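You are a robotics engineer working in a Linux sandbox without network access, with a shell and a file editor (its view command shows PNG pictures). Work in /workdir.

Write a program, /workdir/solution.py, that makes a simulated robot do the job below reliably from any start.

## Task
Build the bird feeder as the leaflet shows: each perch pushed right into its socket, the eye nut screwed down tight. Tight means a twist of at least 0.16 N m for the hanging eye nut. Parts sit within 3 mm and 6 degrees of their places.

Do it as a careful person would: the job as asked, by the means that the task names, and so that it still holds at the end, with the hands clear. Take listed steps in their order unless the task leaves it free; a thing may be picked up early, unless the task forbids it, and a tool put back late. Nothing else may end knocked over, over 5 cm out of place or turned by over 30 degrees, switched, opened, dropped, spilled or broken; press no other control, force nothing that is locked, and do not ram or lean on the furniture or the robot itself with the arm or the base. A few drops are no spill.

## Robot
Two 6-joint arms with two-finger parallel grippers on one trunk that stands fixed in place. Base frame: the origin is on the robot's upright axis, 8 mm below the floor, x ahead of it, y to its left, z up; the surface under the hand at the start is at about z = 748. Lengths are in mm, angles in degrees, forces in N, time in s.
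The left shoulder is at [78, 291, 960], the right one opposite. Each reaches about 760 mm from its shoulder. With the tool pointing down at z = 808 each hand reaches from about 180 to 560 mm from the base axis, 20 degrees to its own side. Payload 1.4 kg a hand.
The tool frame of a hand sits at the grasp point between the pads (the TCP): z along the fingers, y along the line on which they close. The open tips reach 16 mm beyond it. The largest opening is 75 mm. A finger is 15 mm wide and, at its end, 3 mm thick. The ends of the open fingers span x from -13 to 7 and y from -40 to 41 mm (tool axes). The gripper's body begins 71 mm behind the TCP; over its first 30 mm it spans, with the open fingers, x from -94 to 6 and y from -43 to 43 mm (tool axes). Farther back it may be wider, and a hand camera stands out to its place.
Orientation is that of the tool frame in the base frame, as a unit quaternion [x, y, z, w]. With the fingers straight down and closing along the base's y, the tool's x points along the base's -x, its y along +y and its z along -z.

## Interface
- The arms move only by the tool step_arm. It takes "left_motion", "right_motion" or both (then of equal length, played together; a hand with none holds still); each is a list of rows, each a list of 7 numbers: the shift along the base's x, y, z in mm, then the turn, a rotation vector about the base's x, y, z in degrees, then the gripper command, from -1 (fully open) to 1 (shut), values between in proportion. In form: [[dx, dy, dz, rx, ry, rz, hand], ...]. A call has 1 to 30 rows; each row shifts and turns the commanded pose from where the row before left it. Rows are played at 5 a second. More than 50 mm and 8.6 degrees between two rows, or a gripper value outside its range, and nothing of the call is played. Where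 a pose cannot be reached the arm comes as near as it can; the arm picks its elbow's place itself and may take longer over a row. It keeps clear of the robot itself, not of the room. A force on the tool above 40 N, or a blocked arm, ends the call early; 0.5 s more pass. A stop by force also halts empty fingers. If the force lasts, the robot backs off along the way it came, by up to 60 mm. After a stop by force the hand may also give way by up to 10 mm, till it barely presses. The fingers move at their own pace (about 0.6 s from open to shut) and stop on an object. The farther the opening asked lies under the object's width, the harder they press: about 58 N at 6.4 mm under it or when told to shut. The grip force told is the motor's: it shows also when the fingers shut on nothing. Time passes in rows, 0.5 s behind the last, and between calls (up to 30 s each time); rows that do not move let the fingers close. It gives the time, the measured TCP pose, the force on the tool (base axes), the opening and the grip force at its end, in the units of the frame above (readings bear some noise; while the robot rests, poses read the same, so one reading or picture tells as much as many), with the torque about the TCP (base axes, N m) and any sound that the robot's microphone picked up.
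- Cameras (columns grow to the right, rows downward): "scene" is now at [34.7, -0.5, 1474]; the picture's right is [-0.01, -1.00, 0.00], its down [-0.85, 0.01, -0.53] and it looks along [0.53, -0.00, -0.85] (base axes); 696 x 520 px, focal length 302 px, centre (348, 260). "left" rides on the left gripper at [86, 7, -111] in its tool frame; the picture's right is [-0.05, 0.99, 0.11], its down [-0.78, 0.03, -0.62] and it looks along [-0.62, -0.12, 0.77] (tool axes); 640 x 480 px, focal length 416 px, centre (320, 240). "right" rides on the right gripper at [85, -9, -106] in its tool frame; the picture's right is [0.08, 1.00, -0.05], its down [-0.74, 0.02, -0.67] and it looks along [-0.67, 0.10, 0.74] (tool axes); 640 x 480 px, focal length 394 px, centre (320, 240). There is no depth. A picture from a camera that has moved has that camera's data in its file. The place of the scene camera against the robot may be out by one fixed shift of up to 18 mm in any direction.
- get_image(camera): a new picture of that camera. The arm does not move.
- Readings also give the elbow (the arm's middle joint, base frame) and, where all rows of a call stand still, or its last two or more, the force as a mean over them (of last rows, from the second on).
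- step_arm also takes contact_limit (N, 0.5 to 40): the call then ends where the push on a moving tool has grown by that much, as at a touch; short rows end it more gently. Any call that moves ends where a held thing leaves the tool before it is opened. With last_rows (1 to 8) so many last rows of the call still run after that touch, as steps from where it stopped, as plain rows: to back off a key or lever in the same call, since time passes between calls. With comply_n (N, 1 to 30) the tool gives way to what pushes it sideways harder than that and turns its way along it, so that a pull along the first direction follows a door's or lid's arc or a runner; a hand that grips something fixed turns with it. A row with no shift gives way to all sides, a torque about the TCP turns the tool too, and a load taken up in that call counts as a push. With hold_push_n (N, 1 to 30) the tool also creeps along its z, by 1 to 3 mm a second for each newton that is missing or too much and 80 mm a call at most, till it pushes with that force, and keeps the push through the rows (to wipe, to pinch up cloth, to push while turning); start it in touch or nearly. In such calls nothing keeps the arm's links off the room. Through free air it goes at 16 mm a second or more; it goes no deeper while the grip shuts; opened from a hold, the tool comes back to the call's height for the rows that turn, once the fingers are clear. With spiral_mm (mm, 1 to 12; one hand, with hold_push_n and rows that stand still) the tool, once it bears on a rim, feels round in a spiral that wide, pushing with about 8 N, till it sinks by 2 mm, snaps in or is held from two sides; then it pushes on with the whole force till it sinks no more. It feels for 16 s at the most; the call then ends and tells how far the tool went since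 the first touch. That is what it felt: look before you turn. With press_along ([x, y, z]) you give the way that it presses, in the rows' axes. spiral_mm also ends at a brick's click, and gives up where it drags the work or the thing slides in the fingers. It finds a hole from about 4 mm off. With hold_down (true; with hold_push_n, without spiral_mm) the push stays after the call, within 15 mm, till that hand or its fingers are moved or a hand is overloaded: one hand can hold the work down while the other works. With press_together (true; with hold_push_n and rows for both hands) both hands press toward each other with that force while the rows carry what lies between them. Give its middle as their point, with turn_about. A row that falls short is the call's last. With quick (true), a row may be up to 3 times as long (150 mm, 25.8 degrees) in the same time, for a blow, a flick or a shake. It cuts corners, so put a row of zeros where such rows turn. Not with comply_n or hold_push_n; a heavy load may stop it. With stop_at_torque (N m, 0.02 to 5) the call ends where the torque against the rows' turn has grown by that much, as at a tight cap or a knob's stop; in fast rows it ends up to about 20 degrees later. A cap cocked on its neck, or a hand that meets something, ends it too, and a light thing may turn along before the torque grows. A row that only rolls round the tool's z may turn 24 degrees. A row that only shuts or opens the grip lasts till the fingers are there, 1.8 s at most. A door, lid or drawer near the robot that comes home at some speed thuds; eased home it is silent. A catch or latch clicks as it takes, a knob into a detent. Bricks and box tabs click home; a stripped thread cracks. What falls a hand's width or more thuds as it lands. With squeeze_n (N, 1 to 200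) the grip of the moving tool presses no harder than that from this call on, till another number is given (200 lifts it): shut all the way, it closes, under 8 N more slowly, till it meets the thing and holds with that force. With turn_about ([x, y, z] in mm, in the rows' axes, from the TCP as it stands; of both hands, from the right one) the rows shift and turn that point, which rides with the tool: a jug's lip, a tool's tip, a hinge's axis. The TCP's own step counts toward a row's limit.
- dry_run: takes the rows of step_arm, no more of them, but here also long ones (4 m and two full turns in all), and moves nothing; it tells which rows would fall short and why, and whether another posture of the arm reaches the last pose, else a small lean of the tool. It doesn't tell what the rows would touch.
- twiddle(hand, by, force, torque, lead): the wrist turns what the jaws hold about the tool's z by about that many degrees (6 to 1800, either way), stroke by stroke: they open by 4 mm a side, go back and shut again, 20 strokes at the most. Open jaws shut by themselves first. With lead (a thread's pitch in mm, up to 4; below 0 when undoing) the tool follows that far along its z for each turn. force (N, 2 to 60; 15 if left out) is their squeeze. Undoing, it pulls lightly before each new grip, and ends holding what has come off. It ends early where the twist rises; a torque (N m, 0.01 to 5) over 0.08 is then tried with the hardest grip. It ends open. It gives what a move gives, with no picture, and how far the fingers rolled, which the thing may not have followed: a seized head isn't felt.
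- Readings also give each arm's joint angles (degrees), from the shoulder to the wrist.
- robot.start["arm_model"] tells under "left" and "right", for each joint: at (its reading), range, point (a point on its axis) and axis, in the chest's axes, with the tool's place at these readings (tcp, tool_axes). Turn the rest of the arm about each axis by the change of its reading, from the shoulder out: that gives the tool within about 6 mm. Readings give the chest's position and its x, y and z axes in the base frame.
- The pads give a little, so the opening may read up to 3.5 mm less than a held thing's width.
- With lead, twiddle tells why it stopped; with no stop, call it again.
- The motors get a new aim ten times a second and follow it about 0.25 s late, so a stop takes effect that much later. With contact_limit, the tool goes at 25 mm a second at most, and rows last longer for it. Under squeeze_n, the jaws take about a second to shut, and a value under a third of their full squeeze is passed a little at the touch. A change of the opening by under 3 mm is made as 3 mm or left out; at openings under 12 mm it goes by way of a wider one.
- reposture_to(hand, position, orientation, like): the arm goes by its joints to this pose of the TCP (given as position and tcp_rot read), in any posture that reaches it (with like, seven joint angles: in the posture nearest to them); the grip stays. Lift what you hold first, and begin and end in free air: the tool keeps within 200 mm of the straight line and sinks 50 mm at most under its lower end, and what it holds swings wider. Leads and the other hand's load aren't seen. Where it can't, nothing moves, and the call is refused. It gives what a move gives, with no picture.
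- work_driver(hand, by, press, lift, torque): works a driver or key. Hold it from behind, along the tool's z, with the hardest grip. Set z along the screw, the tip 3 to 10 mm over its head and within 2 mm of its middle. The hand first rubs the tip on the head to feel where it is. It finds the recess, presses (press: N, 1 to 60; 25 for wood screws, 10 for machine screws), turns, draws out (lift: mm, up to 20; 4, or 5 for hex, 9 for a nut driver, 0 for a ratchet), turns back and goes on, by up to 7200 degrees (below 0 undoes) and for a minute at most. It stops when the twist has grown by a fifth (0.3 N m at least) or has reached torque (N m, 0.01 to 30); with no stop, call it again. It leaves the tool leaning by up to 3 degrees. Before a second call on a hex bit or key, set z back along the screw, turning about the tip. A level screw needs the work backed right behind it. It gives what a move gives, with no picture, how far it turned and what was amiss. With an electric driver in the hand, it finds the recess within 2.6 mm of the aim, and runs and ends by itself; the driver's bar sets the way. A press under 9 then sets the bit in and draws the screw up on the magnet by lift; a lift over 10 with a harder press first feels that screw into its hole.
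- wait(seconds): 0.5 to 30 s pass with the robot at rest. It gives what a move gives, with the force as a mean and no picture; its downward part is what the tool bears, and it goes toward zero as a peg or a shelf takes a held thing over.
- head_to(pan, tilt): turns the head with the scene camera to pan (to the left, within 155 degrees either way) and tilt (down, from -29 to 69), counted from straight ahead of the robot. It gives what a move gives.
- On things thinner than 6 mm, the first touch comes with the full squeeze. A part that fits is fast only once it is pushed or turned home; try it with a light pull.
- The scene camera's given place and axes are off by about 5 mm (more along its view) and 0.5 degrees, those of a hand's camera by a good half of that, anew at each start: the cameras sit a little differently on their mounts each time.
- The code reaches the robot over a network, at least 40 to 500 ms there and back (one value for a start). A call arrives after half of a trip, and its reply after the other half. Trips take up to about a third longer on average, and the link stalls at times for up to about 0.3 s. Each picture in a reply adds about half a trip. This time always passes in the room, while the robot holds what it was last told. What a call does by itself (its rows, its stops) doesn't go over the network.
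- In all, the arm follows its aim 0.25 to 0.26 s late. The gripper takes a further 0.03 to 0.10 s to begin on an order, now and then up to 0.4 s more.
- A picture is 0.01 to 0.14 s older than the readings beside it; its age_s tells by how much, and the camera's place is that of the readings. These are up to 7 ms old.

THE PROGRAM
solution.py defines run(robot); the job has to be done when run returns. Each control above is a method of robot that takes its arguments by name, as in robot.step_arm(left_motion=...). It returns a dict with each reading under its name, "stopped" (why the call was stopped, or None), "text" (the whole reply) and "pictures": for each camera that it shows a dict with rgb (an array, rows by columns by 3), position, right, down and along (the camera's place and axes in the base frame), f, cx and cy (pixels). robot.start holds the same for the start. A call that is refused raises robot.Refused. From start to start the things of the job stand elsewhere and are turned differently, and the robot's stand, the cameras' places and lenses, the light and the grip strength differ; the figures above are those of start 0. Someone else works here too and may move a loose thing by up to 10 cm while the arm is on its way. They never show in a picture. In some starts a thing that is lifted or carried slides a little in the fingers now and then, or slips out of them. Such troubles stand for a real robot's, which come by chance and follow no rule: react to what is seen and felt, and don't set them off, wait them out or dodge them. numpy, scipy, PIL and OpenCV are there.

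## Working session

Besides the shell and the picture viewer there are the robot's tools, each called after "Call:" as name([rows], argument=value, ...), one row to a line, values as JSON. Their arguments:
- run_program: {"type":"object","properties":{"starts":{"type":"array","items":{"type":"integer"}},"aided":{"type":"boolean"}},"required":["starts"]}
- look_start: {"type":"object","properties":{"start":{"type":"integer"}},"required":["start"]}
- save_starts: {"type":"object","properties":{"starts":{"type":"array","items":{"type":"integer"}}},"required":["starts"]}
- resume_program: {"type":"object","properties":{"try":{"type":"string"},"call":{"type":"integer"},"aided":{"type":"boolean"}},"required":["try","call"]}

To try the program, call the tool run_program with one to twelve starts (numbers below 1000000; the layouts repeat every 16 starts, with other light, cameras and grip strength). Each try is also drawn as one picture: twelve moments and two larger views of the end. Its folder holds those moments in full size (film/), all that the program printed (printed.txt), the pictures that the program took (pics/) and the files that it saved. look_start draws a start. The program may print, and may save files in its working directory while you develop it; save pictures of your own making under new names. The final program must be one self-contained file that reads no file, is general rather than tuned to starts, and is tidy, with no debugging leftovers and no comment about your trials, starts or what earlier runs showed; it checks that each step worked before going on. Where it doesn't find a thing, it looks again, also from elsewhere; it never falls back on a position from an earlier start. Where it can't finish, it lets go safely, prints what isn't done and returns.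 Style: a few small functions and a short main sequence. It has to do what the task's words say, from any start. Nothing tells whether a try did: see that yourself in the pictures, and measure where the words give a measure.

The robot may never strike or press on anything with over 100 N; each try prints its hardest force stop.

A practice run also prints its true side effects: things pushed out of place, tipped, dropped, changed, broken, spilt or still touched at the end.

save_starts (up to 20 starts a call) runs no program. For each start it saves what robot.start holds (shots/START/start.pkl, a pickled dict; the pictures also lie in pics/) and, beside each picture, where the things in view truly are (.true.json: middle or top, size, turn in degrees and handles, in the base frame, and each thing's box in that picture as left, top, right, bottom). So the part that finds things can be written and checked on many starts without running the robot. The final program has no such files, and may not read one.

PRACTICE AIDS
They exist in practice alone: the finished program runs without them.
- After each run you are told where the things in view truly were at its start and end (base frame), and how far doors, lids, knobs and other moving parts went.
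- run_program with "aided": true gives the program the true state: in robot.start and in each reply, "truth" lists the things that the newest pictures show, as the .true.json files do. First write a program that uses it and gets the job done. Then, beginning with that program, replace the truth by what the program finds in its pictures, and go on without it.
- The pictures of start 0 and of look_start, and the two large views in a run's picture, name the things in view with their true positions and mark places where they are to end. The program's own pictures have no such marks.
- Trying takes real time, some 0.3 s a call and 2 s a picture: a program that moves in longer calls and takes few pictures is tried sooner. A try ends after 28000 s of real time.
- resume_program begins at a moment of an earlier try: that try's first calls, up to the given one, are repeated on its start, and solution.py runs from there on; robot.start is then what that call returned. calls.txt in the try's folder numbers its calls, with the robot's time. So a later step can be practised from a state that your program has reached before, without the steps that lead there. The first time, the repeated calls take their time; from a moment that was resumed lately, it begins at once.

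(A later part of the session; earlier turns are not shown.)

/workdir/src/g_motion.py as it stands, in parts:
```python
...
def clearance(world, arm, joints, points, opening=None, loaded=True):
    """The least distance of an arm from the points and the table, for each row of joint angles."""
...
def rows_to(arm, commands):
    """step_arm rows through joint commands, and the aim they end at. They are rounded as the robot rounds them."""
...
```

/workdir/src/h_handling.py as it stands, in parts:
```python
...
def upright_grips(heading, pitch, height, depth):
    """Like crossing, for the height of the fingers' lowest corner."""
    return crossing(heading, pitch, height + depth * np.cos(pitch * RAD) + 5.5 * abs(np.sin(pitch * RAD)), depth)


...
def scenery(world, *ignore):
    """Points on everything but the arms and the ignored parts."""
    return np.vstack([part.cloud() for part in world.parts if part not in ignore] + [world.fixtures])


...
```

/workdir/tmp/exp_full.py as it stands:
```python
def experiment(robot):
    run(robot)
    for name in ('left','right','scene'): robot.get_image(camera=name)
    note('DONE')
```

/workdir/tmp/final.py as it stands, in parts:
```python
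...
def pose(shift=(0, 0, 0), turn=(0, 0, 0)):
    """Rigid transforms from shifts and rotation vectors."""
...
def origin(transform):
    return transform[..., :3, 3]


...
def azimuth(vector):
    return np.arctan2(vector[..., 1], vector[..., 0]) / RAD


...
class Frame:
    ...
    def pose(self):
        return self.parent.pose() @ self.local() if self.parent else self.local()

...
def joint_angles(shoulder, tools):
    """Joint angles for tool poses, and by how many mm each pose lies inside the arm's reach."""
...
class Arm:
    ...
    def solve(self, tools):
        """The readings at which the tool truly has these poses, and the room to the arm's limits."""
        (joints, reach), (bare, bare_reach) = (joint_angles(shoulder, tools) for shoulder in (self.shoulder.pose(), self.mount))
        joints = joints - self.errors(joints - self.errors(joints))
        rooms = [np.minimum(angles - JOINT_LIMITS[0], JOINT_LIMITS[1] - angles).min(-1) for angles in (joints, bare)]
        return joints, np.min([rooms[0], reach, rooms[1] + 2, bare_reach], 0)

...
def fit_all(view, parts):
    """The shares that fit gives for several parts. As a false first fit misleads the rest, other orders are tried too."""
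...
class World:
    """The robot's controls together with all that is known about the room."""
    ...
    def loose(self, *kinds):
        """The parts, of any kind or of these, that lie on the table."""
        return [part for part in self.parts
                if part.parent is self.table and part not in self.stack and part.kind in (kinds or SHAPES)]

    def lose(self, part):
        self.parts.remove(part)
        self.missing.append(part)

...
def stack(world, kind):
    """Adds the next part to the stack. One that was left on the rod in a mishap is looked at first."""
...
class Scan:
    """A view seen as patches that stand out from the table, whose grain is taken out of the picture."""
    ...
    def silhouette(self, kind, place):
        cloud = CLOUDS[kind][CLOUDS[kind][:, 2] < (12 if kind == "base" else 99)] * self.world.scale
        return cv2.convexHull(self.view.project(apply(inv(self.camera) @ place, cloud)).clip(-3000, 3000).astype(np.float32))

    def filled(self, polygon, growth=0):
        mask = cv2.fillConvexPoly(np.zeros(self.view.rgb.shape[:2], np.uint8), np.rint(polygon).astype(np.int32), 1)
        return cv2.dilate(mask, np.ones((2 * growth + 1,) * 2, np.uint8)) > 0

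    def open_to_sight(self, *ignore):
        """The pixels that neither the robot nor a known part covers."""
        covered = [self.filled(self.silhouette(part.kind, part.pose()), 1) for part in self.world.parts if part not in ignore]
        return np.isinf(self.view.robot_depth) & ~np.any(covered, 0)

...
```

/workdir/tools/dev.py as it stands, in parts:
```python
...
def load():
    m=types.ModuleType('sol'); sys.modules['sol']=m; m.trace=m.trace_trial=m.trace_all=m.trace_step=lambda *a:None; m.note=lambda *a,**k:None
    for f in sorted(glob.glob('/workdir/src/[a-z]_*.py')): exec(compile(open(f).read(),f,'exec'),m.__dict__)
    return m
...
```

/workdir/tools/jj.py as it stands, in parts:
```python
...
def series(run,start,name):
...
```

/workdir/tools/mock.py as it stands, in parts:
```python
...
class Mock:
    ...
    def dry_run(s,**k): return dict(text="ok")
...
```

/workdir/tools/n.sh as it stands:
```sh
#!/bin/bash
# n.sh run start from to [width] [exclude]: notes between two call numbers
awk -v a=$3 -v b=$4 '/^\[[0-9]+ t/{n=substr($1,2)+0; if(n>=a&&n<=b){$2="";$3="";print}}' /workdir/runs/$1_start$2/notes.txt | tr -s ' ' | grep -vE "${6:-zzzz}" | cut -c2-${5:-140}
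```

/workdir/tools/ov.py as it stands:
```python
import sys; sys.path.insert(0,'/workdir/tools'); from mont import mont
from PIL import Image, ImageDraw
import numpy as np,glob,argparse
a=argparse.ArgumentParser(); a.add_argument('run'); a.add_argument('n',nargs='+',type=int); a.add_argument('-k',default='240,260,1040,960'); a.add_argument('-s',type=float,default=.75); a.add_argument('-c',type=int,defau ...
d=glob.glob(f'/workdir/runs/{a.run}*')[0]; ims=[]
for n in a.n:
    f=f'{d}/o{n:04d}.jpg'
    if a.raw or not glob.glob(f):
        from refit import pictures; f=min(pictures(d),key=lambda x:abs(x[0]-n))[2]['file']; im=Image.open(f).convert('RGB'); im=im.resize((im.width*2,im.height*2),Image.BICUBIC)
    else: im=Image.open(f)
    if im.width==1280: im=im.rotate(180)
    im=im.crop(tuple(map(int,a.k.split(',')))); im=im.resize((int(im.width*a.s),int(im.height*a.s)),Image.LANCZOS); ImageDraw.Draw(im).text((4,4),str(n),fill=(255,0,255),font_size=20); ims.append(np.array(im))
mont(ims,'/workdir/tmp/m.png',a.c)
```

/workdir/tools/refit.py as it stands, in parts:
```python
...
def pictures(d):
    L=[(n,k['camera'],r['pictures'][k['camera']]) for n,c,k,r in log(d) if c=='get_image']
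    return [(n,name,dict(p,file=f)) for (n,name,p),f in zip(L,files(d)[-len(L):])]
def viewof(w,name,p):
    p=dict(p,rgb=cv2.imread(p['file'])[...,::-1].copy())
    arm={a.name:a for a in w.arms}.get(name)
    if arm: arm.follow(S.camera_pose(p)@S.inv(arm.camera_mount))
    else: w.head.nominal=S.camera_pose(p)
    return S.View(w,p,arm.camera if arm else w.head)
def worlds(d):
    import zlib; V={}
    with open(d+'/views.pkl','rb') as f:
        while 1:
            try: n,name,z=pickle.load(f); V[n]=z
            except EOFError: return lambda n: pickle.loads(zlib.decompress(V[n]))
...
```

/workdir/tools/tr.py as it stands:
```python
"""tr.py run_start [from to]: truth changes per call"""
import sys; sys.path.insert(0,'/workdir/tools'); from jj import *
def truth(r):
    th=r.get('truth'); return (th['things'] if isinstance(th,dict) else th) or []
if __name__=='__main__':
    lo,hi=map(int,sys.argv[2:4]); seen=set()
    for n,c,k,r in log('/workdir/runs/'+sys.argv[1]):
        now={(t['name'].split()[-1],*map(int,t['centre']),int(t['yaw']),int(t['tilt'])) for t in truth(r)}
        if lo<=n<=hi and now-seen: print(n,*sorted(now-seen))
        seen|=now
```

```bash
cd /workdir && export OMP_NUM_THREADS=1 PYTHONPATH=$PYTHONPATH:/workdir && cat tools/jj.py | tail -20; python tools/jj.py 039 55 right 529 545; python tools/tr.py 039_start55 525 650 | cut -c1-200
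```

```text
        while 1:
            try: out.append(pickle.load(f))
            except EOFError: return out
def series(run,start,name):
    import zlib; n0,_,z=pickle.load(open(f'/workdir/runs/{run}_start{start}/views.pkl','rb')); a=pickle.loads(zlib.decompress(z)).arms[name=='right']; aim=a.aim; q=a.joints; out=[]
    for n,c,k,r in log(f'/workdir/runs/{run}_start{start}'):
        if name+'_position' not in r or n<=n0: continue
        rows=k.get(name+'_motion'); q1=S.joint_angles(a.mount,a.reading(r))[0]
        if rows:
            cs=[S.joint_angles(a.mount,aim)[0]]
            for row in rows: aim=S.nudged(aim,np.r_[np.round(row[:3],1),np.round(row[3:6],2)]); cs.append(S.joint_angles(a.mount,aim)[0])
            out.append((n,np.array(cs),q,q1,r))
            if r['stopped'] or 'out of reach' in r['text']: aim=a.reading(r)
        if c=='reposture_to' and k['hand']==name: aim=S.pose(k['position'],S.Rotation.from_quat(k['orientation']).as_rotvec()/S.RAD)
        q=q1
    return out
if __name__=='__main__':
    run,start,name,lo,hi=sys.argv[1:6]; f=lambda v:' '.join(f'{x:5.2f}' for x in v)
    for n,cs,q,q1,r in series(run,start,name):
        if int(lo)<=n<=int(hi): print(n,len(cs)-1,f(cs[-1]-q),'|',f(q1-q),'|',f(cs[-1]-q1))
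530 9 -21.92 -8.36 53.37 -43.45 26.99 17.20 | -21.97 -8.05 53.67 -43.66 26.35 16.60 |  0.05 -0.31 -0.30  0.21  0.64  0.60
532 18  3.06  9.25  0.61 -10.86  1.75  4.93 |  3.06  9.43  0.41 -10.57  1.56  4.70 | -0.00 -0.17  0.20 -0.29  0.19  0.23
534 15  1.30  4.53 -0.25 -4.77  0.51  1.00 |  1.12  4.66 -0.44 -4.23  0.27  0.74 |  0.18 -0.13  0.19 -0.54  0.24  0.26
535 2  0.02  0.27  0.39  0.07  0.31  0.06 |  0.12 -0.08  0.26 -0.15  0.14 -0.16 | -0.10  0.35  0.14  0.21  0.17  0.22
536 2 -0.10  0.35  0.14  0.21  0.17  0.22 | -0.22  0.09 -0.18  0.39  0.01 -0.01 |  0.12  0.26  0.32 -0.17  0.16  0.23
537 2  0.03 -0.17  0.12 -0.27  0.12  0.08 |  0.04  0.02 -0.04  0.03 -0.00 -0.08 | -0.00 -0.19  0.16 -0.30  0.12  0.16
538 5  0.10 -8.59 -3.05 10.48  0.08  0.16 |  0.27 -7.53 -2.82 10.36 -0.04  0.16 | -0.16 -1.06 -0.23  0.13  0.12  0.01
539 24 11.34 62.71 -109.84 67.78 34.40 152.06 | 11.05 61.19 -106.74 66.04 33.92 151.58 |  0.29  1.52 -3.11  1.75  0.48  0.48
541 5  0.00 -0.48 -0.05  0.03  0.05  0.01 |  0.02  0.23 -0.99  0.77 -0.00  0.02 | -0.02 -0.71  0.94 -0.73  0.05 -0.02
542 5  0.02 -2.72 -2.45  1.13  0.00  0.02 | -0.01 -1.04 -3.16  1.66 -0.08  0.07 |  0.03 -1.67  0.71 -0.53  0.08 -0.05
544 20 -85.75 -95.05 81.73 -10.90 -17.87 -108.01 | -85.21 -94.04 80.87 -10.46 -17.25 -107.18 | -0.53 -1.01  0.87 -0.44 -0.62 -0.83
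536 ('nut', 379, -388, 748, 116, 104)
538 ('nut', 379, -388, 791, 116, 104)
539 ('nut', 560, -410, 772, -26, 105)
540 ('nut', 560, -409, 770, -26, 105)
541 ('nut', 561, -409, 772, -26, 105)
542 ('nut', 569, -410, 794, -26, 106)
544 ('nut', 35, -536, 1052, -5, 106)
545 ('nut', 35, -535, 1051, -5, 105)
552 ('nut', 35, -533, 1051, -5, 105)
553 ('nut', 402, -119, 790, 71, 105)
555 ('nut', 404, -118, 747, 70, 106)
564 ('lid', 504, -155, 936, 75, 0) ('roof', 503, -155, 949, 163, 6)
566 ('roof', 503, -155, 949, 163, 7)
567 ('roof', 503, -155, 949, 162, 7)
568 ('base', 506, -161, 858, -118, 0) ('nut', 404, -120, 748, 74, 103) ('perch', 484, -218, 758, 69, 3) ('perch', 484, -218, 848, 68, 23) ('perch', 527, -103, 849, 70, 90) ('perch', 529, -104, 758, 69
569 ('perch', 484, -218, 849, 68, 23) ('perch', 527, -103, 848, 70, 90) ('roof', 506, -161, 949, 164, 6)
570 ('roof', 506, -161, 948, 164, 6)
571 ('roof', 506, -161, 948, 164, 0)
583 ('tube', 506, -161, 907, 109, 0)
586 ('base', 512, -155, 858, -120, 0) ('nut', 407, -122, 748, 66, 103) ('perch', 489, -213, 758, 68, 3) ('perch', 489, -213, 849, 67, 23) ('perch', 535, -99, 848, 69, 90) ('perch', 536, -99, 758, 67, 
587 ('base', 514, -154, 858, -120, 0) ('nut', 407, -122, 748, 65, 103) ('perch', 490, -212, 849, 67, 23) ('perch', 491, -212, 758, 68, 3) ('perch', 537, -98, 848, 69, 90) ('perch', 539, -98, 758, 67, 
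588 ('base', 516, -154, 858, -120, 0) ('perch', 492, -211, 758, 68, 3) ('perch', 492, -211, 849, 67, 23) ('perch', 538, -97, 848, 69, 90) ('perch', 540, -98, 758, 67, 23) ('ring', 515, -155, 862, -112
591 ('roof', 516, -154, 948, 160, 0)
604 ('cone', 516, -154, 760, 145, 0) ('tube', 516, -154, 907, 108, 0)
609 ('nut', 409, -122, 748, 67, 103)
611 ('nut', 408, -123, 792, 67, 103)
612 ('nut', 463, -14, 750, -48, 96)
613 ('nut', 464, -14, 750, -48, 96)
615 ('nut', 470, -8, 772, -48, 98)
616 ('nut', 471, -8, 773, -48, 98)
617 ('nut', 121, -557, 1070, -86, 106)
618 ('nut', 34, -520, 1051, -94, 104)
619 ('nut', 34, -520, 1050, -94, 104)
626 ('nut', 34, -519, 1050, -95, 104)
627 ('nut', 656, 0, 1111, 87, 49)
628 ('nut', 567, 118, 800, 90, 67)
630 ('nut', 570, 121, 761, 90, 66)
632 ('nut', 582, 124, 749, 95, 90)
```

```bash
cd /workdir && export OMP_NUM_THREADS=1 PYTHONPATH=$PYTHONPATH:/workdir && cat > tmp/a.py <<'E'
import sys; sys.path.insert(0,'/workdir/tools'); from refit import *
np.set_printoptions(precision=1)
for n,cs,q,q1,r in series('039','55','right'):
    if n in(539,612): print(n); print(cs[[0,-6,-5,-4,-3,-2,-1]]); print(q1,r['right_joint angles'],r['right_contact_force']); print([l for l in r['text'].splitlines() if not l.startswith(('left','right_','chest','head'))][:4])
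E
python tmp/a.py; tools/n.sh 039 55 505 516 200
```

```text
539
[[-20.8  16.6 127.6  20.4 -16.3 -44.2]
 [-13.5  66.2  38.6  72.9   5.9  72. ]
 [-12.6  69.3  33.1  77.6   8.5  79.8]
 [-11.7  72.5  27.6  82.4  11.2  87.7]
 [-10.7  75.5  22.3  87.1  13.9  95.7]
 [ -9.8  78.7  18.2  87.9  16.6 103.8]
 [ -9.3  80.4  17.9  88.   17.9 107.9]]
[ -9.6  78.9  21.   86.3  17.5 107.4] [-9.6, 78.9, 0.0, 21.0, 86.4, 107.4, 107.5] [5.6, -2.0, -1.1]
['t: 1160.8', "right joints allow a turn about the tool's z of: [10.0, 0.0]"]
612
[[ 17.   20.5 131.3  -6.1 -31.9 -40. ]
 [ 45.5  66.9  21.9  88.   20.8  73.7]
 [ 44.6  71.1  20.4  87.9  23.5  77.6]
 [ 43.6  75.6  18.5  88.   26.3  81.5]
 [ 42.6  80.2  18.1  88.   29.2  85.6]
 [ 41.6  85.1  17.9  88.1  32.2  89.9]
 [ 41.   87.3  18.3  87.8  33.7  92.1]]
[41.8 82.9 20.5 86.5 32.4 91.1] [41.8, 82.7, 0.0, 20.8, 86.3, 122.4, 91.1] [2.0, 3.7, 7.4]
['t: 1343.9', "right joints allow a turn about the tool's z of: [20.0, 0.0]"]
506 look505 right base:.18/3! ring:.53/2 tube:.90/3 lid:.94/5 base:.67/29! ring:.50/5 tube:.91/0 lid:.94/7 base:.67/29! ring:.51/4 tube:.93/0 lid:.90/15
506 look506 left base:.38/0! ring:.56/0 tube:.79/1 lid:.90/1 base:.51/0 ring:.58/5 tube:.89/3 lid:.91/3 base:.59/18! ring:.62/2 tube:.68/11 lid:.85/1
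506 seek base [0.58 0.66 0.56]
506 look505 right roof:.92/0
506 look506 left roof:.83/10
506 seek roof [0.88]
506 watch [-0.91 -0.08 -0.2 0.08 0.16 -0.58]
509 seat [ 0.17 -0.32 -1.69 -0.02 0.08 0. ]
514 look513 left base:.49/3! ring:.61/4 tube:.86/2 base:.67/25 base:.63/2 ring:.64/1! tube:.81/2
514 look514 right base:.60/4 ring:.50/3 tube:.54/25 base:.50/0 ring:.73/2 tube:.86/3 base:.76/11! ring:.75/3 tube:.88/4
514 seek base [0.52 0.69 0.51] WIDE
514 look513 left roof:.64/35 roof:.85/28 roof:.76/9
514 look514 right roof:.29/7! roof:.31/21! roof:.31/21!
514 seek roof [0.32 0.42 0.38]
514 PLACED roof [-0.74 1.63 11.34] 2.73 -89.8
514 TROUBLE the roof is not on its seat
```

```bash
cd /workdir && export OMP_NUM_THREADS=1 PYTHONPATH=$PYTHONPATH:/workdir && python tools/ov.py 039_start55 505 506 513 514 528 529 -k 0,0,1280,960 -s 0.5 -c 2
```

```text
(no output)
```

View /workdir/tmp/m.png

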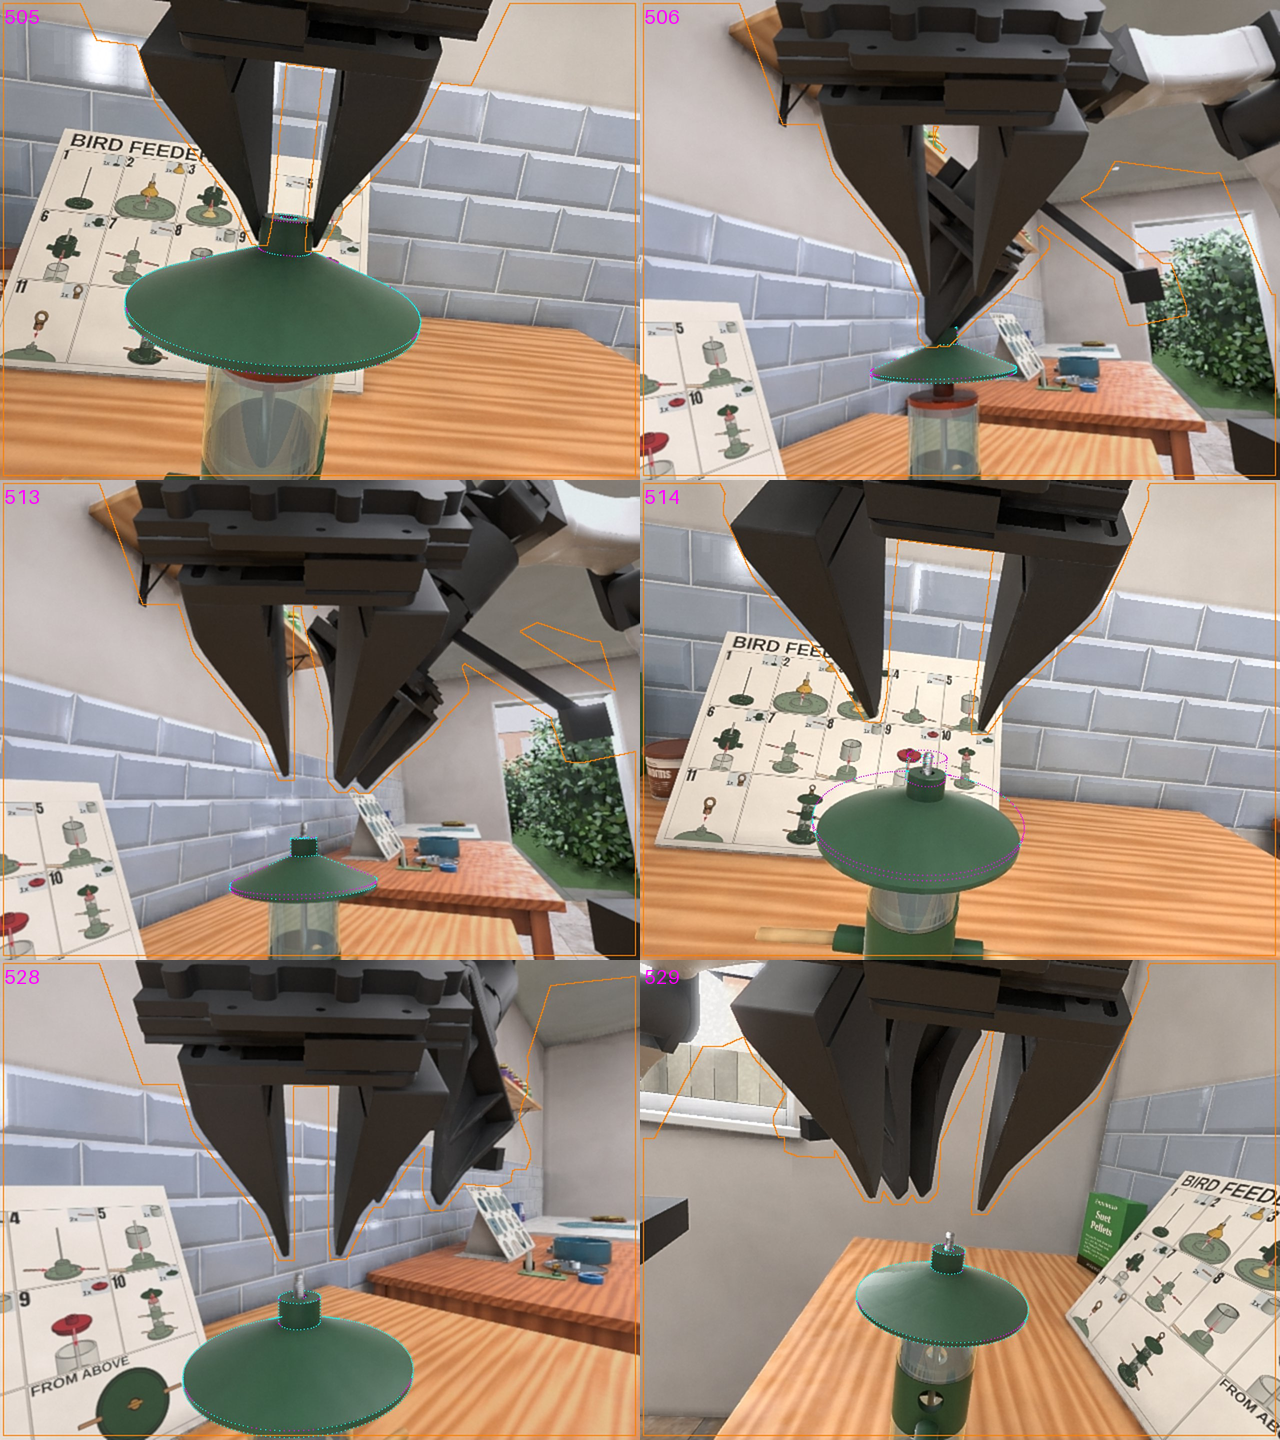

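```bash
cd /workdir && export OMP_NUM_THREADS=1 PYTHONPATH=$PYTHONPATH:/workdir && cat > tmp/a.py <<'E'
import sys,re; sys.path.insert(0,'/workdir/tools'); from refit import *
np.set_printoptions(precision=1)
import collections
for d in sorted(glob.glob('/workdir/runs/0[23]*')):
    if not os.path.exists(d+'/log.pkl'): continue
    c=collections.Counter(); first={}
    for n,name,k,r in log(d):
        for m in re.findall(r'(left|right) hand [^\n]*?\(row \d+: ([^;)]*)',r.get('text','')):
            if 'other arm' not in m[1]: c[name,m[0],m[1]]+=1; first.setdefault((name,m[0],m[1]),n)
    if c: print(d[-12:],{k:(v,first[k]) for k,v in c.items()})
w=pickle.load(open('/workdir/runs/039_start56/ck_mapping_the_table.pkl','rb'))[0]
for p in w.parts: print(p.kind,S.origin(p.pose()))
E
python tmp/a.py
```

```text
s/029_start3 {('step_arm', 'left', "the arm would meet the robot's body"): (3, 260)}
/036_start24 {('step_arm', 'right', 'the arm is stretched'): (1, 241)}
/037_start22 {('step_arm', 'right', "the arm would meet the robot's body"): (1, 162)}
base [ 549.3 -104.   753.4]
ring [540.8 264.1 753.4]
ring [493.7  96.4 753.4]
lid [ 333.5 -404.8  753.4]
cone [403.6  77.  753.5]
tube [496.3 392.3 753.4]
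tube [743.4  28.3 753.5]
perch [ 374.5 -234.2  769.7]
perch [ 341.6 -225.   769.7]
perch [ 407.4 -241.   768.7]
perch [ 440.8 -248.8  768.9]
nut [ 422.6 -339.3  768.2]
roof [ 576.2 -343.7  753.4]
```

```bash
cd /workdir && grep -l "bare_reach" -r tmp --include=*.py | head; cat > exp.py <<'E'
def experiment(robot):
    w=World(robot)
    for arm in w.arms:
        out=[]
        for j,vals,q0 in ((2,np.arange(30,10,-1.),(0,50,40,30,0,0)),(3,np.arange(80,98.),(0,20,60,60,0,0)),(4,np.arange(80,89.5),(0,20,70,30,0,0))):
            lo,hi=0,len(vals)
            while hi-lo>1:
                mid=(lo+hi)//2; q=np.array(q0,float); q[j]=vals[mid]
                if j==4 and arm.name=='left': q[j]*=-1
                t=robot.dry_run(**{arm.name+'_motion':rows_to(arm,np.array([np.array(q0,float),q]))[0]})['text']
                if 'short by' in t: hi=mid; why=t
                else: lo=mid; why=''
            out.append((j,float(vals[lo])))
        print(arm.name,out)
E
```

```text
tmp/src_v9/d_arm.py
tmp/final.py
tmp/src_v8/d_arm.py
tmp/e.py
```

Call:
run_program(starts=[56], aided=true)

```text
start 56: the program ran to its end; ended at 6 s after 26 calls; force stops 0; side effects: none; picture: runs/040_start56/film.png
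truly, at the start (base frame, mm): feeder base middle [534.0, -105.0, 878.0], turned -14.0 degrees; seed cone middle [387.0, 74.0, 767.0], turned -107.0 degrees; port ring middle [477.0, 95.0, 779.0], turned -38.0 degrees; wooden perch middle [327.0, -226.0, 765.0], turned 76.0 degrees; wooden perch middle [360.0, -235.0, 765.0], turned 76.0 degrees; seed tube middle [725.0, 28.0, 775.0], turned 140.0 degrees; port ring middle [523.0, 262.0, 779.0], turned 159.0 degrees; wooden perch middle [393.0, -243.0, 765.0], turned -107.0 degrees; wooden perch middle [426.0, -251.0, 765.0], turned 76.0 degrees; seed tube middle [477.0, 389.0, 775.0], turned -90.0 degrees; tube lid middle [321.0, -405.0, 761.0], turned -110.0 degrees; rain roof middle [562.0, -343.0, 767.0], turned -88.0 degrees; hanging eye nut middle [432.0, -337.0, 757.0], turned 95.0 degrees; perch rest middle [376.0, -239.0, 756.0], turned -104.0 degrees
truly, at the end (base frame, mm): feeder base middle [534.0, -105.0, 878.0], turned -14.0 degrees; seed cone middle [387.0, 74.0, 767.0], turned -107.0 degrees; port ring middle [477.0, 95.0, 779.0], turned -38.0 degrees; wooden perch middle [327.0, -226.0, 765.0], turned 76.0 degrees; wooden perch middle [360.0, -235.0, 765.0], turned 76.0 degrees; seed tube middle [725.0, 28.0, 775.0], turned 140.0 degrees; port ring middle [523.0, 262.0, 779.0], turned 159.0 degrees; wooden perch middle [393.0, -243.0, 765.0], turned -107.0 degrees; wooden perch middle [426.0, -251.0, 765.0], turned 76.0 degrees; seed tube middle [477.0, 389.0, 775.0], turned -90.0 degrees; tube lid middle [321.0, -405.0, 761.0], turned -110.0 degrees; rain roof middle [562.0, -343.0, 767.0], turned -88.0 degrees; hanging eye nut middle [432.0, -337.0, 757.0], turned 95.0 degrees; perch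 rest middle [376.0, -239.0, 756.0], turned -104.0 degrees
left [(2, 11.0), (3, 89.0), (4, 89.0)]
right [(2, 11.0), (3, 89.0), (4, 89.0)]
```

```bash
cd /workdir && ls -la tmp/e.py; grep -n -B8 -A8 "bare_reach" tmp/e.py | cut -c1-220 | head -60
```

```text
-rw-r--r-- 1 agent agent 16483 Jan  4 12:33 tmp/e.py
1-from ed import *
2-sub('d_arm.py','(9, 9, 9, 0.5, 0.9, 0.3))','(25, 25, 25, 0.5, 0.9, 0.3))')
3-sub('d_arm.py','''(2, 2, 2, 0.3, 0.3, 0.3))
4-''','''(2.5, 2.5, 3.5, 0.3, 0.3, 0.3))
5-        belief.tighten((inv(adjoint(self.pose())) @ self.jacobian())[:3], np.eye(3) / TCP_ERROR ** 2)
6-''')
7-sub('d_arm.py','WIDE_OPEN = 75\n','WIDE_OPEN, TCP_ERROR = 75, 6\n')
8:between('d_arm.py','''        joints, reach = joint_angles(self.shoulder.pose(), tools)''','''    def pieces(''','''        (joints, reach), (bare, bare_reach) = (joint_angles(shoulder, tools) for shoulder in (self.sho
9-        joints = joints - self.errors(joints - self.errors(joints))
10-        rooms = [np.minimum(angles - JOINT_LIMITS[0], JOINT_LIMITS[1] - angles).min(-1) for angles in (joints, bare)]
11:        return joints, np.min([rooms[0], reach, rooms[1] + 2, bare_reach], 0)
12-
13-''')
14-sub('g_motion.py','''            for arm in commands:
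15-                take_aim''','''            for arm in world.arms:
16-                take_aim''')
17-sub('g_motion.py','''    lag = arm.command - arm.joints
18-    if abs(lag).max() > 3.5:
19-        note("LAG", lag)
```

```bash
cd /workdir && export OMP_NUM_THREADS=1 PYTHONPATH=$PYTHONPATH:/workdir && cp tmp/exp_full.py exp.py; cat > tmp/a.py <<'E'
import sys,re; sys.path.insert(0,'/workdir/tools'); from refit import *
np.set_printoptions(precision=1)
w=pickle.load(open('/workdir/runs/039_start56/ck_second_perch.pkl','rb'))[0]
p=max(w.loose('tube'),key=lambda p:p.pose()[0,3]); a=w.arms[0]; h=S.azimuth(S.origin(p.pose())-S.origin(a.mount))
for pitch in (52,58,61,63,65,67,70):
    T=p.pose()@S.upright_grips(np.array([h]),np.array([pitch]),39*w.scale,6)
    (j,r),(b,br)=(S.joint_angles(s,T) for s in (a.shoulder.pose(),a.mount)); q=a.solve(T)[0]
    print(pitch,q,r,b,br,S.clearance(w,a,q,S.scenery(w,p),75))
import json
for d in sorted(glob.glob('/workdir/runs/039_*')):
    cks=sorted(glob.glob(d+'/ck_*'),key=os.path.getmtime)
    if not cks: continue
    w,n,_=pickle.load(open(cks[-1],'rb'))
    t=[t for m,c,k,r in log(d) if m<=n for t in r.get('truth',[]) if t['name']=='feeder base'][-1]
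    sh=S.origin(w.stack[0].pose())-np.r_[t['centre'][:2],t['foot_top_z'][0]]
    print(d[-2:],'frame',sh,*[f'| sh {w.belief.mean[a.shoulder.index][:3]-sh} off {w.belief.mean[a.offsets]}' for a in w.arms])
E
python tmp/a.py
```

```text
52 [[-21.3  87.2  13.8  31.1   0.6   1.9]] [-33.3] [[-21.6  86.7  13.8  27.6  -0.    0. ]] [-28.1] [35.1]
58 [[-21.4  89.2  13.8  23.    0.6   2. ]] [-14.] [[-21.6  88.7  13.8  19.6  -0.    0. ]] [-8.5] [17.6]
61 [[-21.4  90.3  13.8  18.9   0.6   2. ]] [-5.4] [[-21.6  88.1  17.3  13.7  -0.    0. ]] [0.2] [8.5]
63 [[-21.4  91.1  13.8  16.1   0.6   2.1]] [-0.1] [[-21.6  82.2  30.8   4.   -0.    0. ]] [5.7] [2.3]
65 [[-21.4  84.2  29.6   5.2   0.5   2.1]] [4.9] [[-21.6  79.9  37.2  -2.1  -0.    0. ]] [10.8] [-3.8]
67 [[-21.4  82.1  35.8  -0.9   0.5   2.1]] [9.5] [[-21.6  78.5  41.9  -7.4  -0.    0. ]] [15.5] [-9.9]
70 [[-21.4  80.4  42.1  -8.5   0.5   2.2]] [15.7] [[-21.6  77.3  47.2 -14.5  -0.    0. ]] [21.8] [-18.8]
48 frame [-3.   4.7  5.5] | sh [-0.7  6.6 -1.3] off [-0.1  0.2 -0.1  0.3  1.  -1.8] | sh [-12.5   3.6  -0.8] off [ 0.   0.4 -0.1 -1.8  1.7  2.8]
49 frame [ 5.5 -4.2  2.4] | sh [-2.4 -1.  -0.1] off [ 0.3  0.5 -0.5  0.   0.8  0.4] | sh [0.6 1.5 1.4] off [ 0.5  0.   0.3 -0.4  1.9 -2.7]
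51 frame [-4.8  7.5 -0.1] | sh [-2.1 -2.4  0.1] off [-0.4  0.6  0.1 -0.9 -2.   0.4] | sh [-14.7   4.5   2.7] off [ 0.4  0.3  0.2 -4.2  1.9 -2.6]
52 frame [-6.8  4.4 -2. ] | sh [-3.6  0.4  2. ] off [ 0.4  0.5  0.2 -1.2  0.8 -5. ] | sh [-1.1 -1.8  1.3] off [ 0.2 -0.1  0.5 -1.6  0.6 -0.7]
53 frame [ 6.  -5.6  0.5] | sh [ 1.5 -0.9 -1.1] off [0.1 0.4 0.5 0.2 0.3 0.8] | sh [11.2 -1.4 -2. ] off [ 0.2  0.4 -0.1  2.9 -0.1  0.8]
55 frame [-4.9 -1.   2.1] | sh [15.8  5.2 -2.1] off [-0.4  0.1  0.4  1.6  0.6  2.5] | sh [-2.9  8.1 -1.8] off [-0.3  0.3 -0.5  0.2  1.2 -1.4]
56 frame [13.3  3.9  5.2] | sh [-14.8   7.3   3.2] off [-0.9 -0.6 -0.2 -4.9 -1.5 -2.2] | sh [-12.1   3.4   1.6] off [-0.8  0.3 -0.1 -2.7 -0.7  2.9]
59 frame [ 6.7 27.   3.8] | sh [ -6.1 -12.5  -2.6] off [ 0.8 -0.4 -0.5 -0.3 -0.8 -5.2] | sh [  2.6 -18.8   0.5] off [ 0.9  0.9 -0.8 -0.3  0.1  7.1]
60 frame [ 1.4 -0.6 -2.7] | sh [-1.3  1.5  1.1] off [-0.1  0.9  0.1 -0.8  0.   0.2] | sh [ 6.8  0.4 -1.8] off [-0.1  0.4 -0.2  1.7 -0.8 -1.7]
62 frame [-5.9 -6.7  1.6] | sh [ 0.5 -7.9 -0.2] off [-0.1 -0.2  0.2 -0.  -2.2  1.8] | sh [ 2.4 -5.2 -0.7] off [ 0.8  0.1  0.3 -0.6  1.9  4.5]
63 frame [-4.1 -1.9 -0.7] | sh [-0.4 -0.2  0.2] off [-0.5  0.3  0.2 -0.6 -1.2  2.2] | sh [ 9.7  3.  -1.9] off [ 0.2 -0.3  0.5  2.4  1.7  0.4]
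```

```bash
cd /workdir && grep -A4 "^KNUCKLE\|^FINGER" tmp/src_v8/b_shapes.py | cut -c1-200; tools/n.sh 039 50 0 92 220 'seek|HAND' | grep -v "^[0-9]* look[0-9]* \(left\|right\|scene\) *$" | grep -E "found|LOST|tube" | cut -c1-200 | head -40
```

```text
KNUCKLE = [(6, 0, -15), (6, 9, -15), (-24, 0, -15), (-24, 11, -15), (-8, 11, -15)]
FINGER = [Hull(box((-6, 5), (0, 3), [16]), KNUCKLE),
          Hull(KNUCKLE, box([6], (0, 24), (-50, -66)), box((-60, -28), (0, 37), [-52]), box((-94, -28), (0, 37), [-66]))]
PALM = [Hull(box((-94, 6), (-43, 43), (-71, -101))), Hull(box((-78, -10), (-34, 34), (-101, -200)))]
LENS = Hull(box((-14, 14), (-14, 14), (-27, 2)))
BOOM = Hull(box([-15], (-12, 12), (-115, -140)), box([95], (-20, 20), (-120, -135)))
4 found base 2.11 [491.81 99.83 745.98]
4 found roof 2.18 [641.36 -39.75 745.94]
4 found ring 2.09 [549.3 495.94 745.74]
4 found ring 2.06 [581.41 359.56 745.8 ]
4 found lid 2.23 [475.49 258.86 745.78]
4 found cone 2.14 [435.19 397.32 745.76]
4 found perch 2.02 [501.46 -29.14 762.47]
4 found perch 2.03 [542.24 -32.7 761.81]
4 found perch 1.96 [432.22 -53.26 762. ]
4 found nut 2.09 [ 583.94 -150.15 760.28]
6 found perch 2.21 [467.36 -41.05 762.3 ]
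66 found tube 1.49 [745.8 -14.5 743.64]
68 look68 scene base:.76/0 roof:.94/0 ring:.83/0 ring:.90/0 lid:.87/0 cone:.97/0 perch:.97/0 perch:.97/0 perch:.91/0 nut:.90/0 perch:.93/0 tube:.56/0
68 LOST tube 0.37 0.56 [745.84 -14.43 743.66]
89 found tube 1.68 [ 559. -266.66 743.56]
90 TROUBLE a tube is nowhere to be seen
```

```bash
cd /workdir && export OMP_NUM_THREADS=1 PYTHONPATH=$PYTHONPATH:/workdir && python tools/ov.py 039_start50 4 12 14 16 21 25 -k 0,0,1280,960 -s 0.5 -c 2 -raw; cat tmp/e3.py
```

```text
"""replay of the first survey of runs 034/036"""
import os; os.environ['OMP_NUM_THREADS']=os.environ['OPENBLAS_NUM_THREADS']='1'
import sys,time; sys.path.insert(0,'/workdir/tools'); from refit import *; from tr import truth
cv2.setNumThreads(1)
D=sorted(glob.glob('/workdir/runs/036_*'))+sorted(glob.glob('/workdir/runs/034_*'))
for d in D[int(sys.argv[1])::2] if len(sys.argv[1])==1 else ['/workdir/runs/'+a for a in sys.argv[1:]]:
    W=worlds(d); end=[n for n,t in notes(d) if t.startswith('ROOM')][0]; P=[p for p in pictures(d) if p[0]<=end][:26]; w=W(P[0][0]); t0=time.time(); w.retries=0; w.rest=None; ims=[]
    th={}
    for n,c,k,r in log(d):
        if n<=P[-1][0]:
            for t in truth(r): th[t['name'],tuple(t['centre'])]=t
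    ev=[]; S.note=lambda *a:ev.append(f'{i}:{a[0][0]}{a[1][:2]}{a[2]:.2f}'+(f'/{a[3]:.2f}' if a[0]=='LOST' else ''))
    for i,(n,name,p) in enumerate(P):
        old=W(n)
        for a,b in zip(w.arms,old.arms): a.follow(S.link_frames(b.mount,b.joints)[-1])
        v=viewof(w,name,p); w.view=lambda arm:v; S.scan(w,None,(1.85,1.65,1.45)[min(i//13,2)])
        if len(sys.argv[1])>1 and w.loose('perch'):
            c=v.project(S.apply(S.inv(v.camera.pose()),np.mean([S.origin(q.pose()) for q in w.loose('perch')],0))); k=4 if name=='scene' else 1.6
            im=cv2.warpAffine(v.rgb,np.array([[-k,0,160+k*c[0]],[0,-k,160+k*c[1]]]),(320,320),flags=cv2.INTER_CUBIC); r=[(q,v.edges(q)) for q in w.loose('perch')]
            for q,e in r:
                if len(e):
                    for u in v.outline(q,e)[0]: cv2.circle(im,tuple(np.rint((160,160)-k*(u-c)).astype(int)),0,(0,0,255),-1)
            cv2.putText(im,str(i),(5,20),0,.6,(255,0,255),2); ims+=[im]*any(len(e) for q,e in r)
    if ims: from mont import mont; mont(ims[:10],'tmp/m.png',5)
    E=[]
    for q in w.parts:
        c=q.point(0,0,22 if q.kind=='nut' else 0)[:2]; t=min((t for t in th.values() if dev.KIND.get(t['name'])==q.kind),key=lambda t:S.norm(c-t['centre'][:2]))
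        E.append((q,c-t['centre'][:2],S.wrap(S.azimuth(q.pose()[:3,0])-t['yaw'],360 if q.kind=='nut' else 180)*(q.kind in('nut','ring','perch'))))
    C=np.array([S.origin(q.pose())[:2] for q in w.parts]); ee=np.array([e[1] for e in E])
    res=min(((lambda r:r-np.median(r,0))(ee-a*C[:,::-1]*(-1,1)) for a in np.arange(-.05,.05,.001)),key=lambda r:S.norm(r,axis=1).sum()); E=[(k,r,y) for (k,_,y),r in zip(E,res)]
    print(d[-2:],f'{time.time()-t0:.0f}s','MISSING' if w.missing else '',*[q.kind for q in w.missing],*[f'({e@q.pose()[:2,0]:.0f} h{q.pose()[2,3]-w.level:.0f} t{q.pose()[2,0]*57:.0f})' for q,e,y in E if q.kind=='perch'],*[f'BAD {q.kind} {S.norm(e):.0f} {y:.0f};' for q,e,y in E if S.norm(e)>7 or abs(y)>7],'|',*[e for e in ev if ':L' in e],flush=True)
```

View /workdir/tmp/m.png

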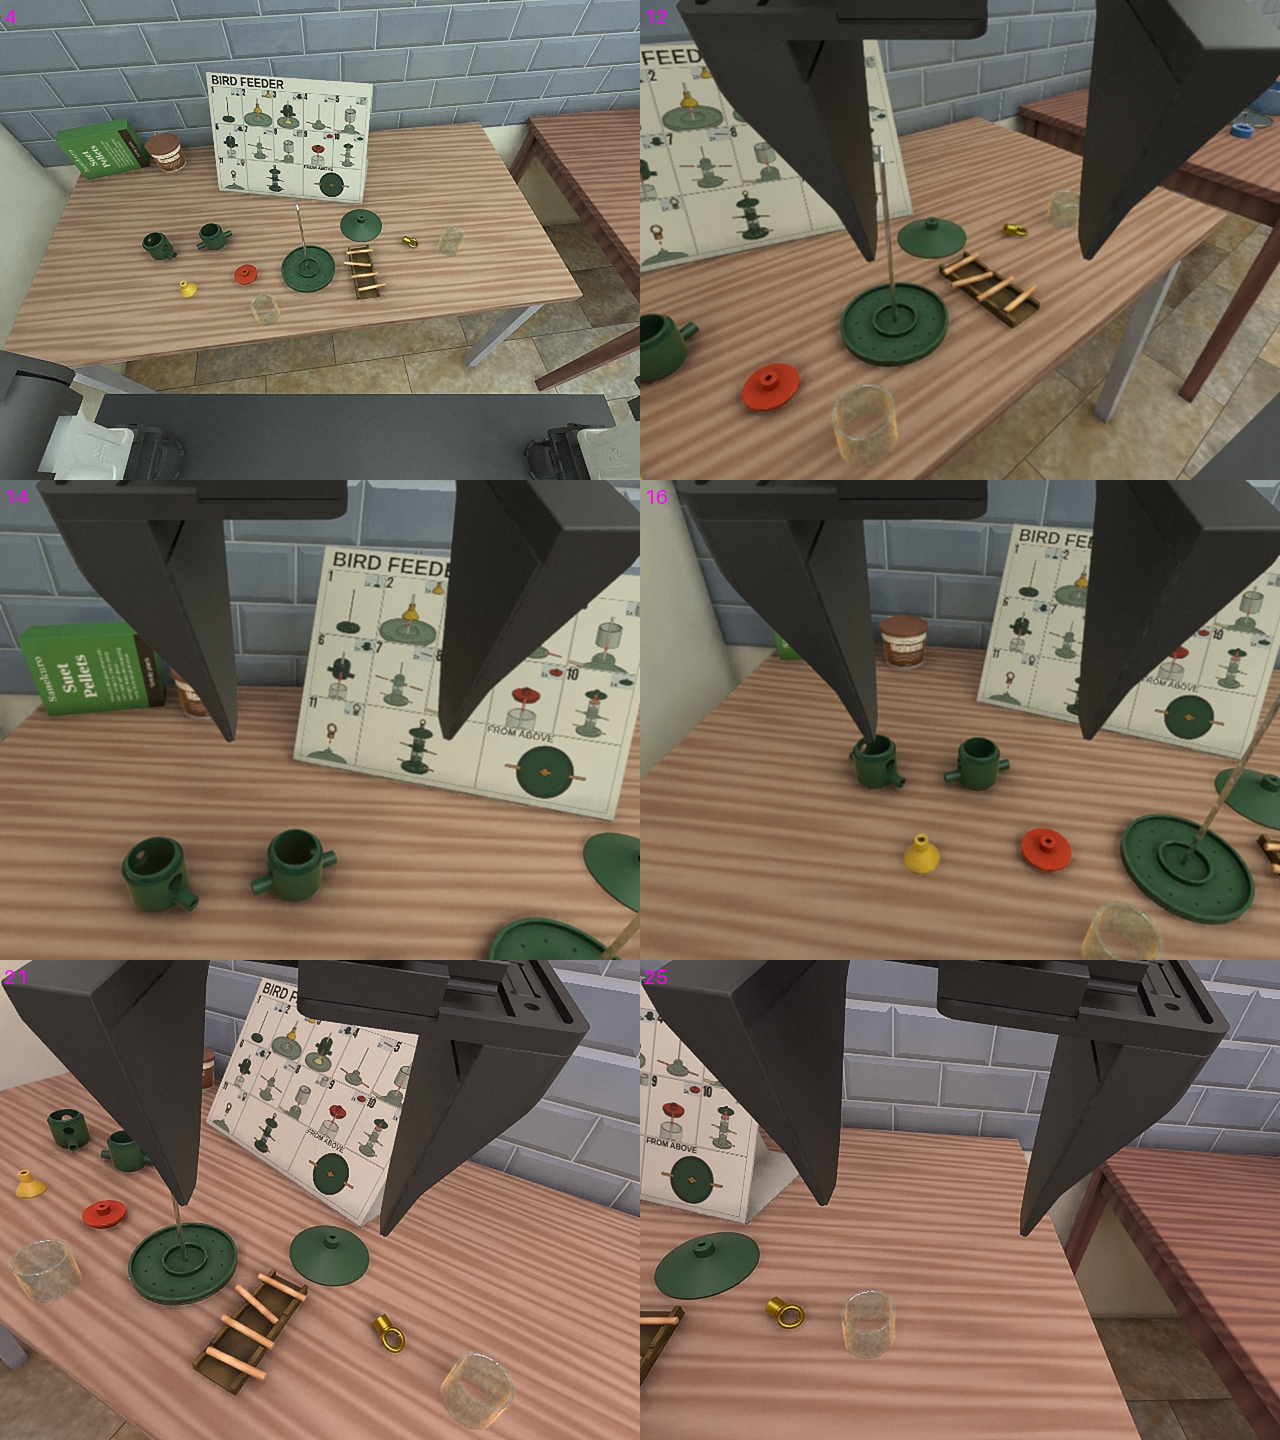

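```bash
cd /workdir && export OMP_NUM_THREADS=1 PYTHONPATH=$PYTHONPATH:/workdir && cat > tmp/tt.py <<'E'
import sys,time; sys.path.insert(0,'/workdir/tools'); from refit import *; from tr import truth
np.set_printoptions(precision=2); out=[]
for d in sorted(glob.glob('/workdir/runs/03[469]_*')):
    W=worlds(d); P=pictures(d)[:13]; th={}
    for n,c,k,r in log(d):
        if n<=P[-1][0]:
            for t in truth(r): th[t['name'],tuple(t['centre'])]=t
    line=d[-2:]; seen=set()
    for i,(n,name,p) in enumerate(P):
        w=W(n); w.rest=None; v=viewof(w,name,p)
        if not w.loose('base'): continue
        S.fit_all(v,w.parts)
        b=[t for t in th.values() if t['name']=='feeder base'][0]; sh=S.origin(w.loose('base')[0].pose())[:2]-b['centre'][:2]
        for q in w.loose('tube'): w.lose(q)
        sc=S.Scan(v)
        if sc.tones is None: continue
        for t in th.values():
            if t['name']!='seed tube': continue
            poly=sc.silhouette('tube',S.pose(np.r_[t['centre'][:2]+sh,w.level])); ins=sc.filled(poly)&sc.open_to_sight(); ar=sc.filled(poly,25)&~sc.filled(poly,6)&sc.open_to_sight()&sc.table
            if ins.sum()<.95*cv2.contourArea(poly) or ar.sum()<500: continue
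            m=sc.tones[ins].mean(0); out.append((d,name,n,m,np.cov(sc.tones[ar].T)))
            if name not in seen: seen.add(name); line+=f' {name[0]} g-r {m[1]-m[0]:.2f} b-g {m[2]-m[1]:5.2f} g {m[1]:5.2f} |'
    print(line,flush=True)
pickle.dump(out,open('/workdir/tmp/tt.pkl','wb'))
E
python tmp/tt.py
```

```text
16 s g-r 0.12 b-g  0.08 g -0.02 | l g-r 0.24 b-g  0.14 g  0.03 | r g-r 0.15 b-g  0.08 g -0.06 |
17 s g-r 0.18 b-g  0.12 g  0.09 | l g-r 0.21 b-g  0.19 g  0.06 | r g-r 0.14 b-g  0.08 g  0.05 |
18 s g-r 0.04 b-g  0.11 g -0.03 | l g-r 0.10 b-g  0.21 g  0.03 | r g-r 0.09 b-g  0.19 g -0.02 |
19 s g-r 0.06 b-g  0.27 g -0.08 | l g-r 0.08 b-g  0.42 g -0.06 | r g-r 0.11 b-g  0.31 g -0.05 |
25 s g-r 0.02 b-g  0.17 g -0.08 | l g-r 0.03 b-g  0.28 g -0.11 | r g-r 0.06 b-g  0.26 g -0.05 |
31 s g-r 0.08 b-g  0.16 g  0.00 | l g-r 0.11 b-g  0.21 g -0.02 | r g-r 0.13 b-g  0.20 g -0.01 |
20 s g-r 0.04 b-g  0.07 g -0.14 | r g-r 0.03 b-g  0.05 g -0.09 |
21 s g-r 0.05 b-g  0.43 g -0.08 | l g-r 0.06 b-g  0.43 g -0.11 | r g-r 0.06 b-g  0.47 g -0.06 |
22 s g-r 0.08 b-g  0.04 g -0.02 | l g-r 0.11 b-g  0.05 g -0.00 | r g-r 0.11 b-g  0.05 g  0.01 |
23 s g-r 0.06 b-g  0.20 g -0.12 | l g-r 0.07 b-g  0.19 g -0.12 | r g-r 0.06 b-g  0.21 g -0.11 |
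24 s g-r 0.09 b-g  0.22 g -0.08 | l g-r 0.12 b-g  0.33 g -0.08 | r g-r 0.11 b-g  0.23 g -0.06 |
26 s g-r 0.21 b-g  0.10 g  0.10 | l g-r 0.23 b-g  0.13 g  0.08 | r g-r 0.24 b-g  0.15 g  0.16 |
27 s g-r 0.05 b-g  0.03 g -0.05 | l g-r 0.07 b-g  0.03 g -0.05 | r g-r 0.04 b-g  0.02 g -0.03 |
28 s g-r 0.18 b-g  0.36 g  0.16 | l g-r 0.17 b-g  0.29 g  0.11 | r g-r 0.19 b-g  0.34 g  0.21 |
29 s g-r 0.08 b-g  0.26 g -0.04 | l g-r 0.05 b-g  0.15 g -0.06 | r g-r 0.14 b-g  0.33 g -0.02 |
30 s g-r 0.08 b-g  0.20 g  0.02 | l g-r 0.10 b-g  0.18 g  0.02 | r g-r 0.13 b-g  0.21 g  0.11 |
34 s g-r 0.04 b-g  0.01 g -0.04 | l g-r 0.05 b-g  0.01 g -0.03 | r g-r 0.05 b-g  0.02 g -0.02 |
41 s g-r 0.10 b-g  0.18 g  0.06 | l g-r 0.17 b-g  0.24 g  0.07 | r g-r 0.17 b-g  0.22 g  0.09 |
48 s g-r 0.05 b-g  0.30 g  0.02 | l g-r 0.12 b-g  0.55 g  0.11 | r g-r 0.07 b-g  0.24 g -0.01 |
49 s g-r 0.07 b-g  0.04 g  0.03 | l g-r 0.09 b-g  0.08 g -0.02 | r g-r 0.06 b-g  0.05 g -0.00 |
50 s g-r 0.04 b-g -0.02 g -0.03 | l g-r 0.05 b-g -0.02 g -0.01 | r g-r 0.05 b-g -0.01 g -0.01 |
51 s g-r 0.05 b-g  0.13 g -0.03 | l g-r 0.09 b-g  0.17 g  0.00 | r g-r 0.13 b-g  0.26 g  0.03 |
52 s g-r 0.07 b-g  0.04 g  0.02 | l g-r 0.09 b-g  0.06 g  0.04 | r g-r 0.06 b-g  0.04 g  0.02 |
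53 s g-r 0.04 b-g  0.19 g -0.01 | l g-r 0.05 b-g  0.19 g -0.02 | r g-r 0.04 b-g  0.13 g  0.01 |
55 s g-r 0.18 b-g  0.14 g  0.01 | l g-r 0.27 b-g  0.24 g  0.02 | r g-r 0.22 b-g  0.18 g  0.02 |
56 s g-r 0.09 b-g  0.33 g -0.03 | l g-r 0.11 b-g  0.43 g  0.02 | r g-r 0.12 b-g  0.37 g -0.00 |
59 s g-r 0.05 b-g  0.16 g -0.01 | l g-r 0.06 b-g  0.19 g -0.02 | r g-r 0.11 b-g  0.24 g  0.01 |
60 s g-r 0.12 b-g  0.21 g  0.12 | l g-r 0.12 b-g  0.17 g  0.10 | r g-r 0.08 b-g  0.11 g  0.06 |
62 s g-r 0.04 b-g  0.19 g -0.05 | l g-r 0.03 b-g  0.20 g -0.04 | r g-r 0.10 b-g  0.34 g -0.01 |
63 s g-r 0.07 b-g  0.10 g -0.02 | l g-r 0.07 b-g  0.13 g -0.04 | r g-r 0.13 b-g  0.19 g -0.01 |
```

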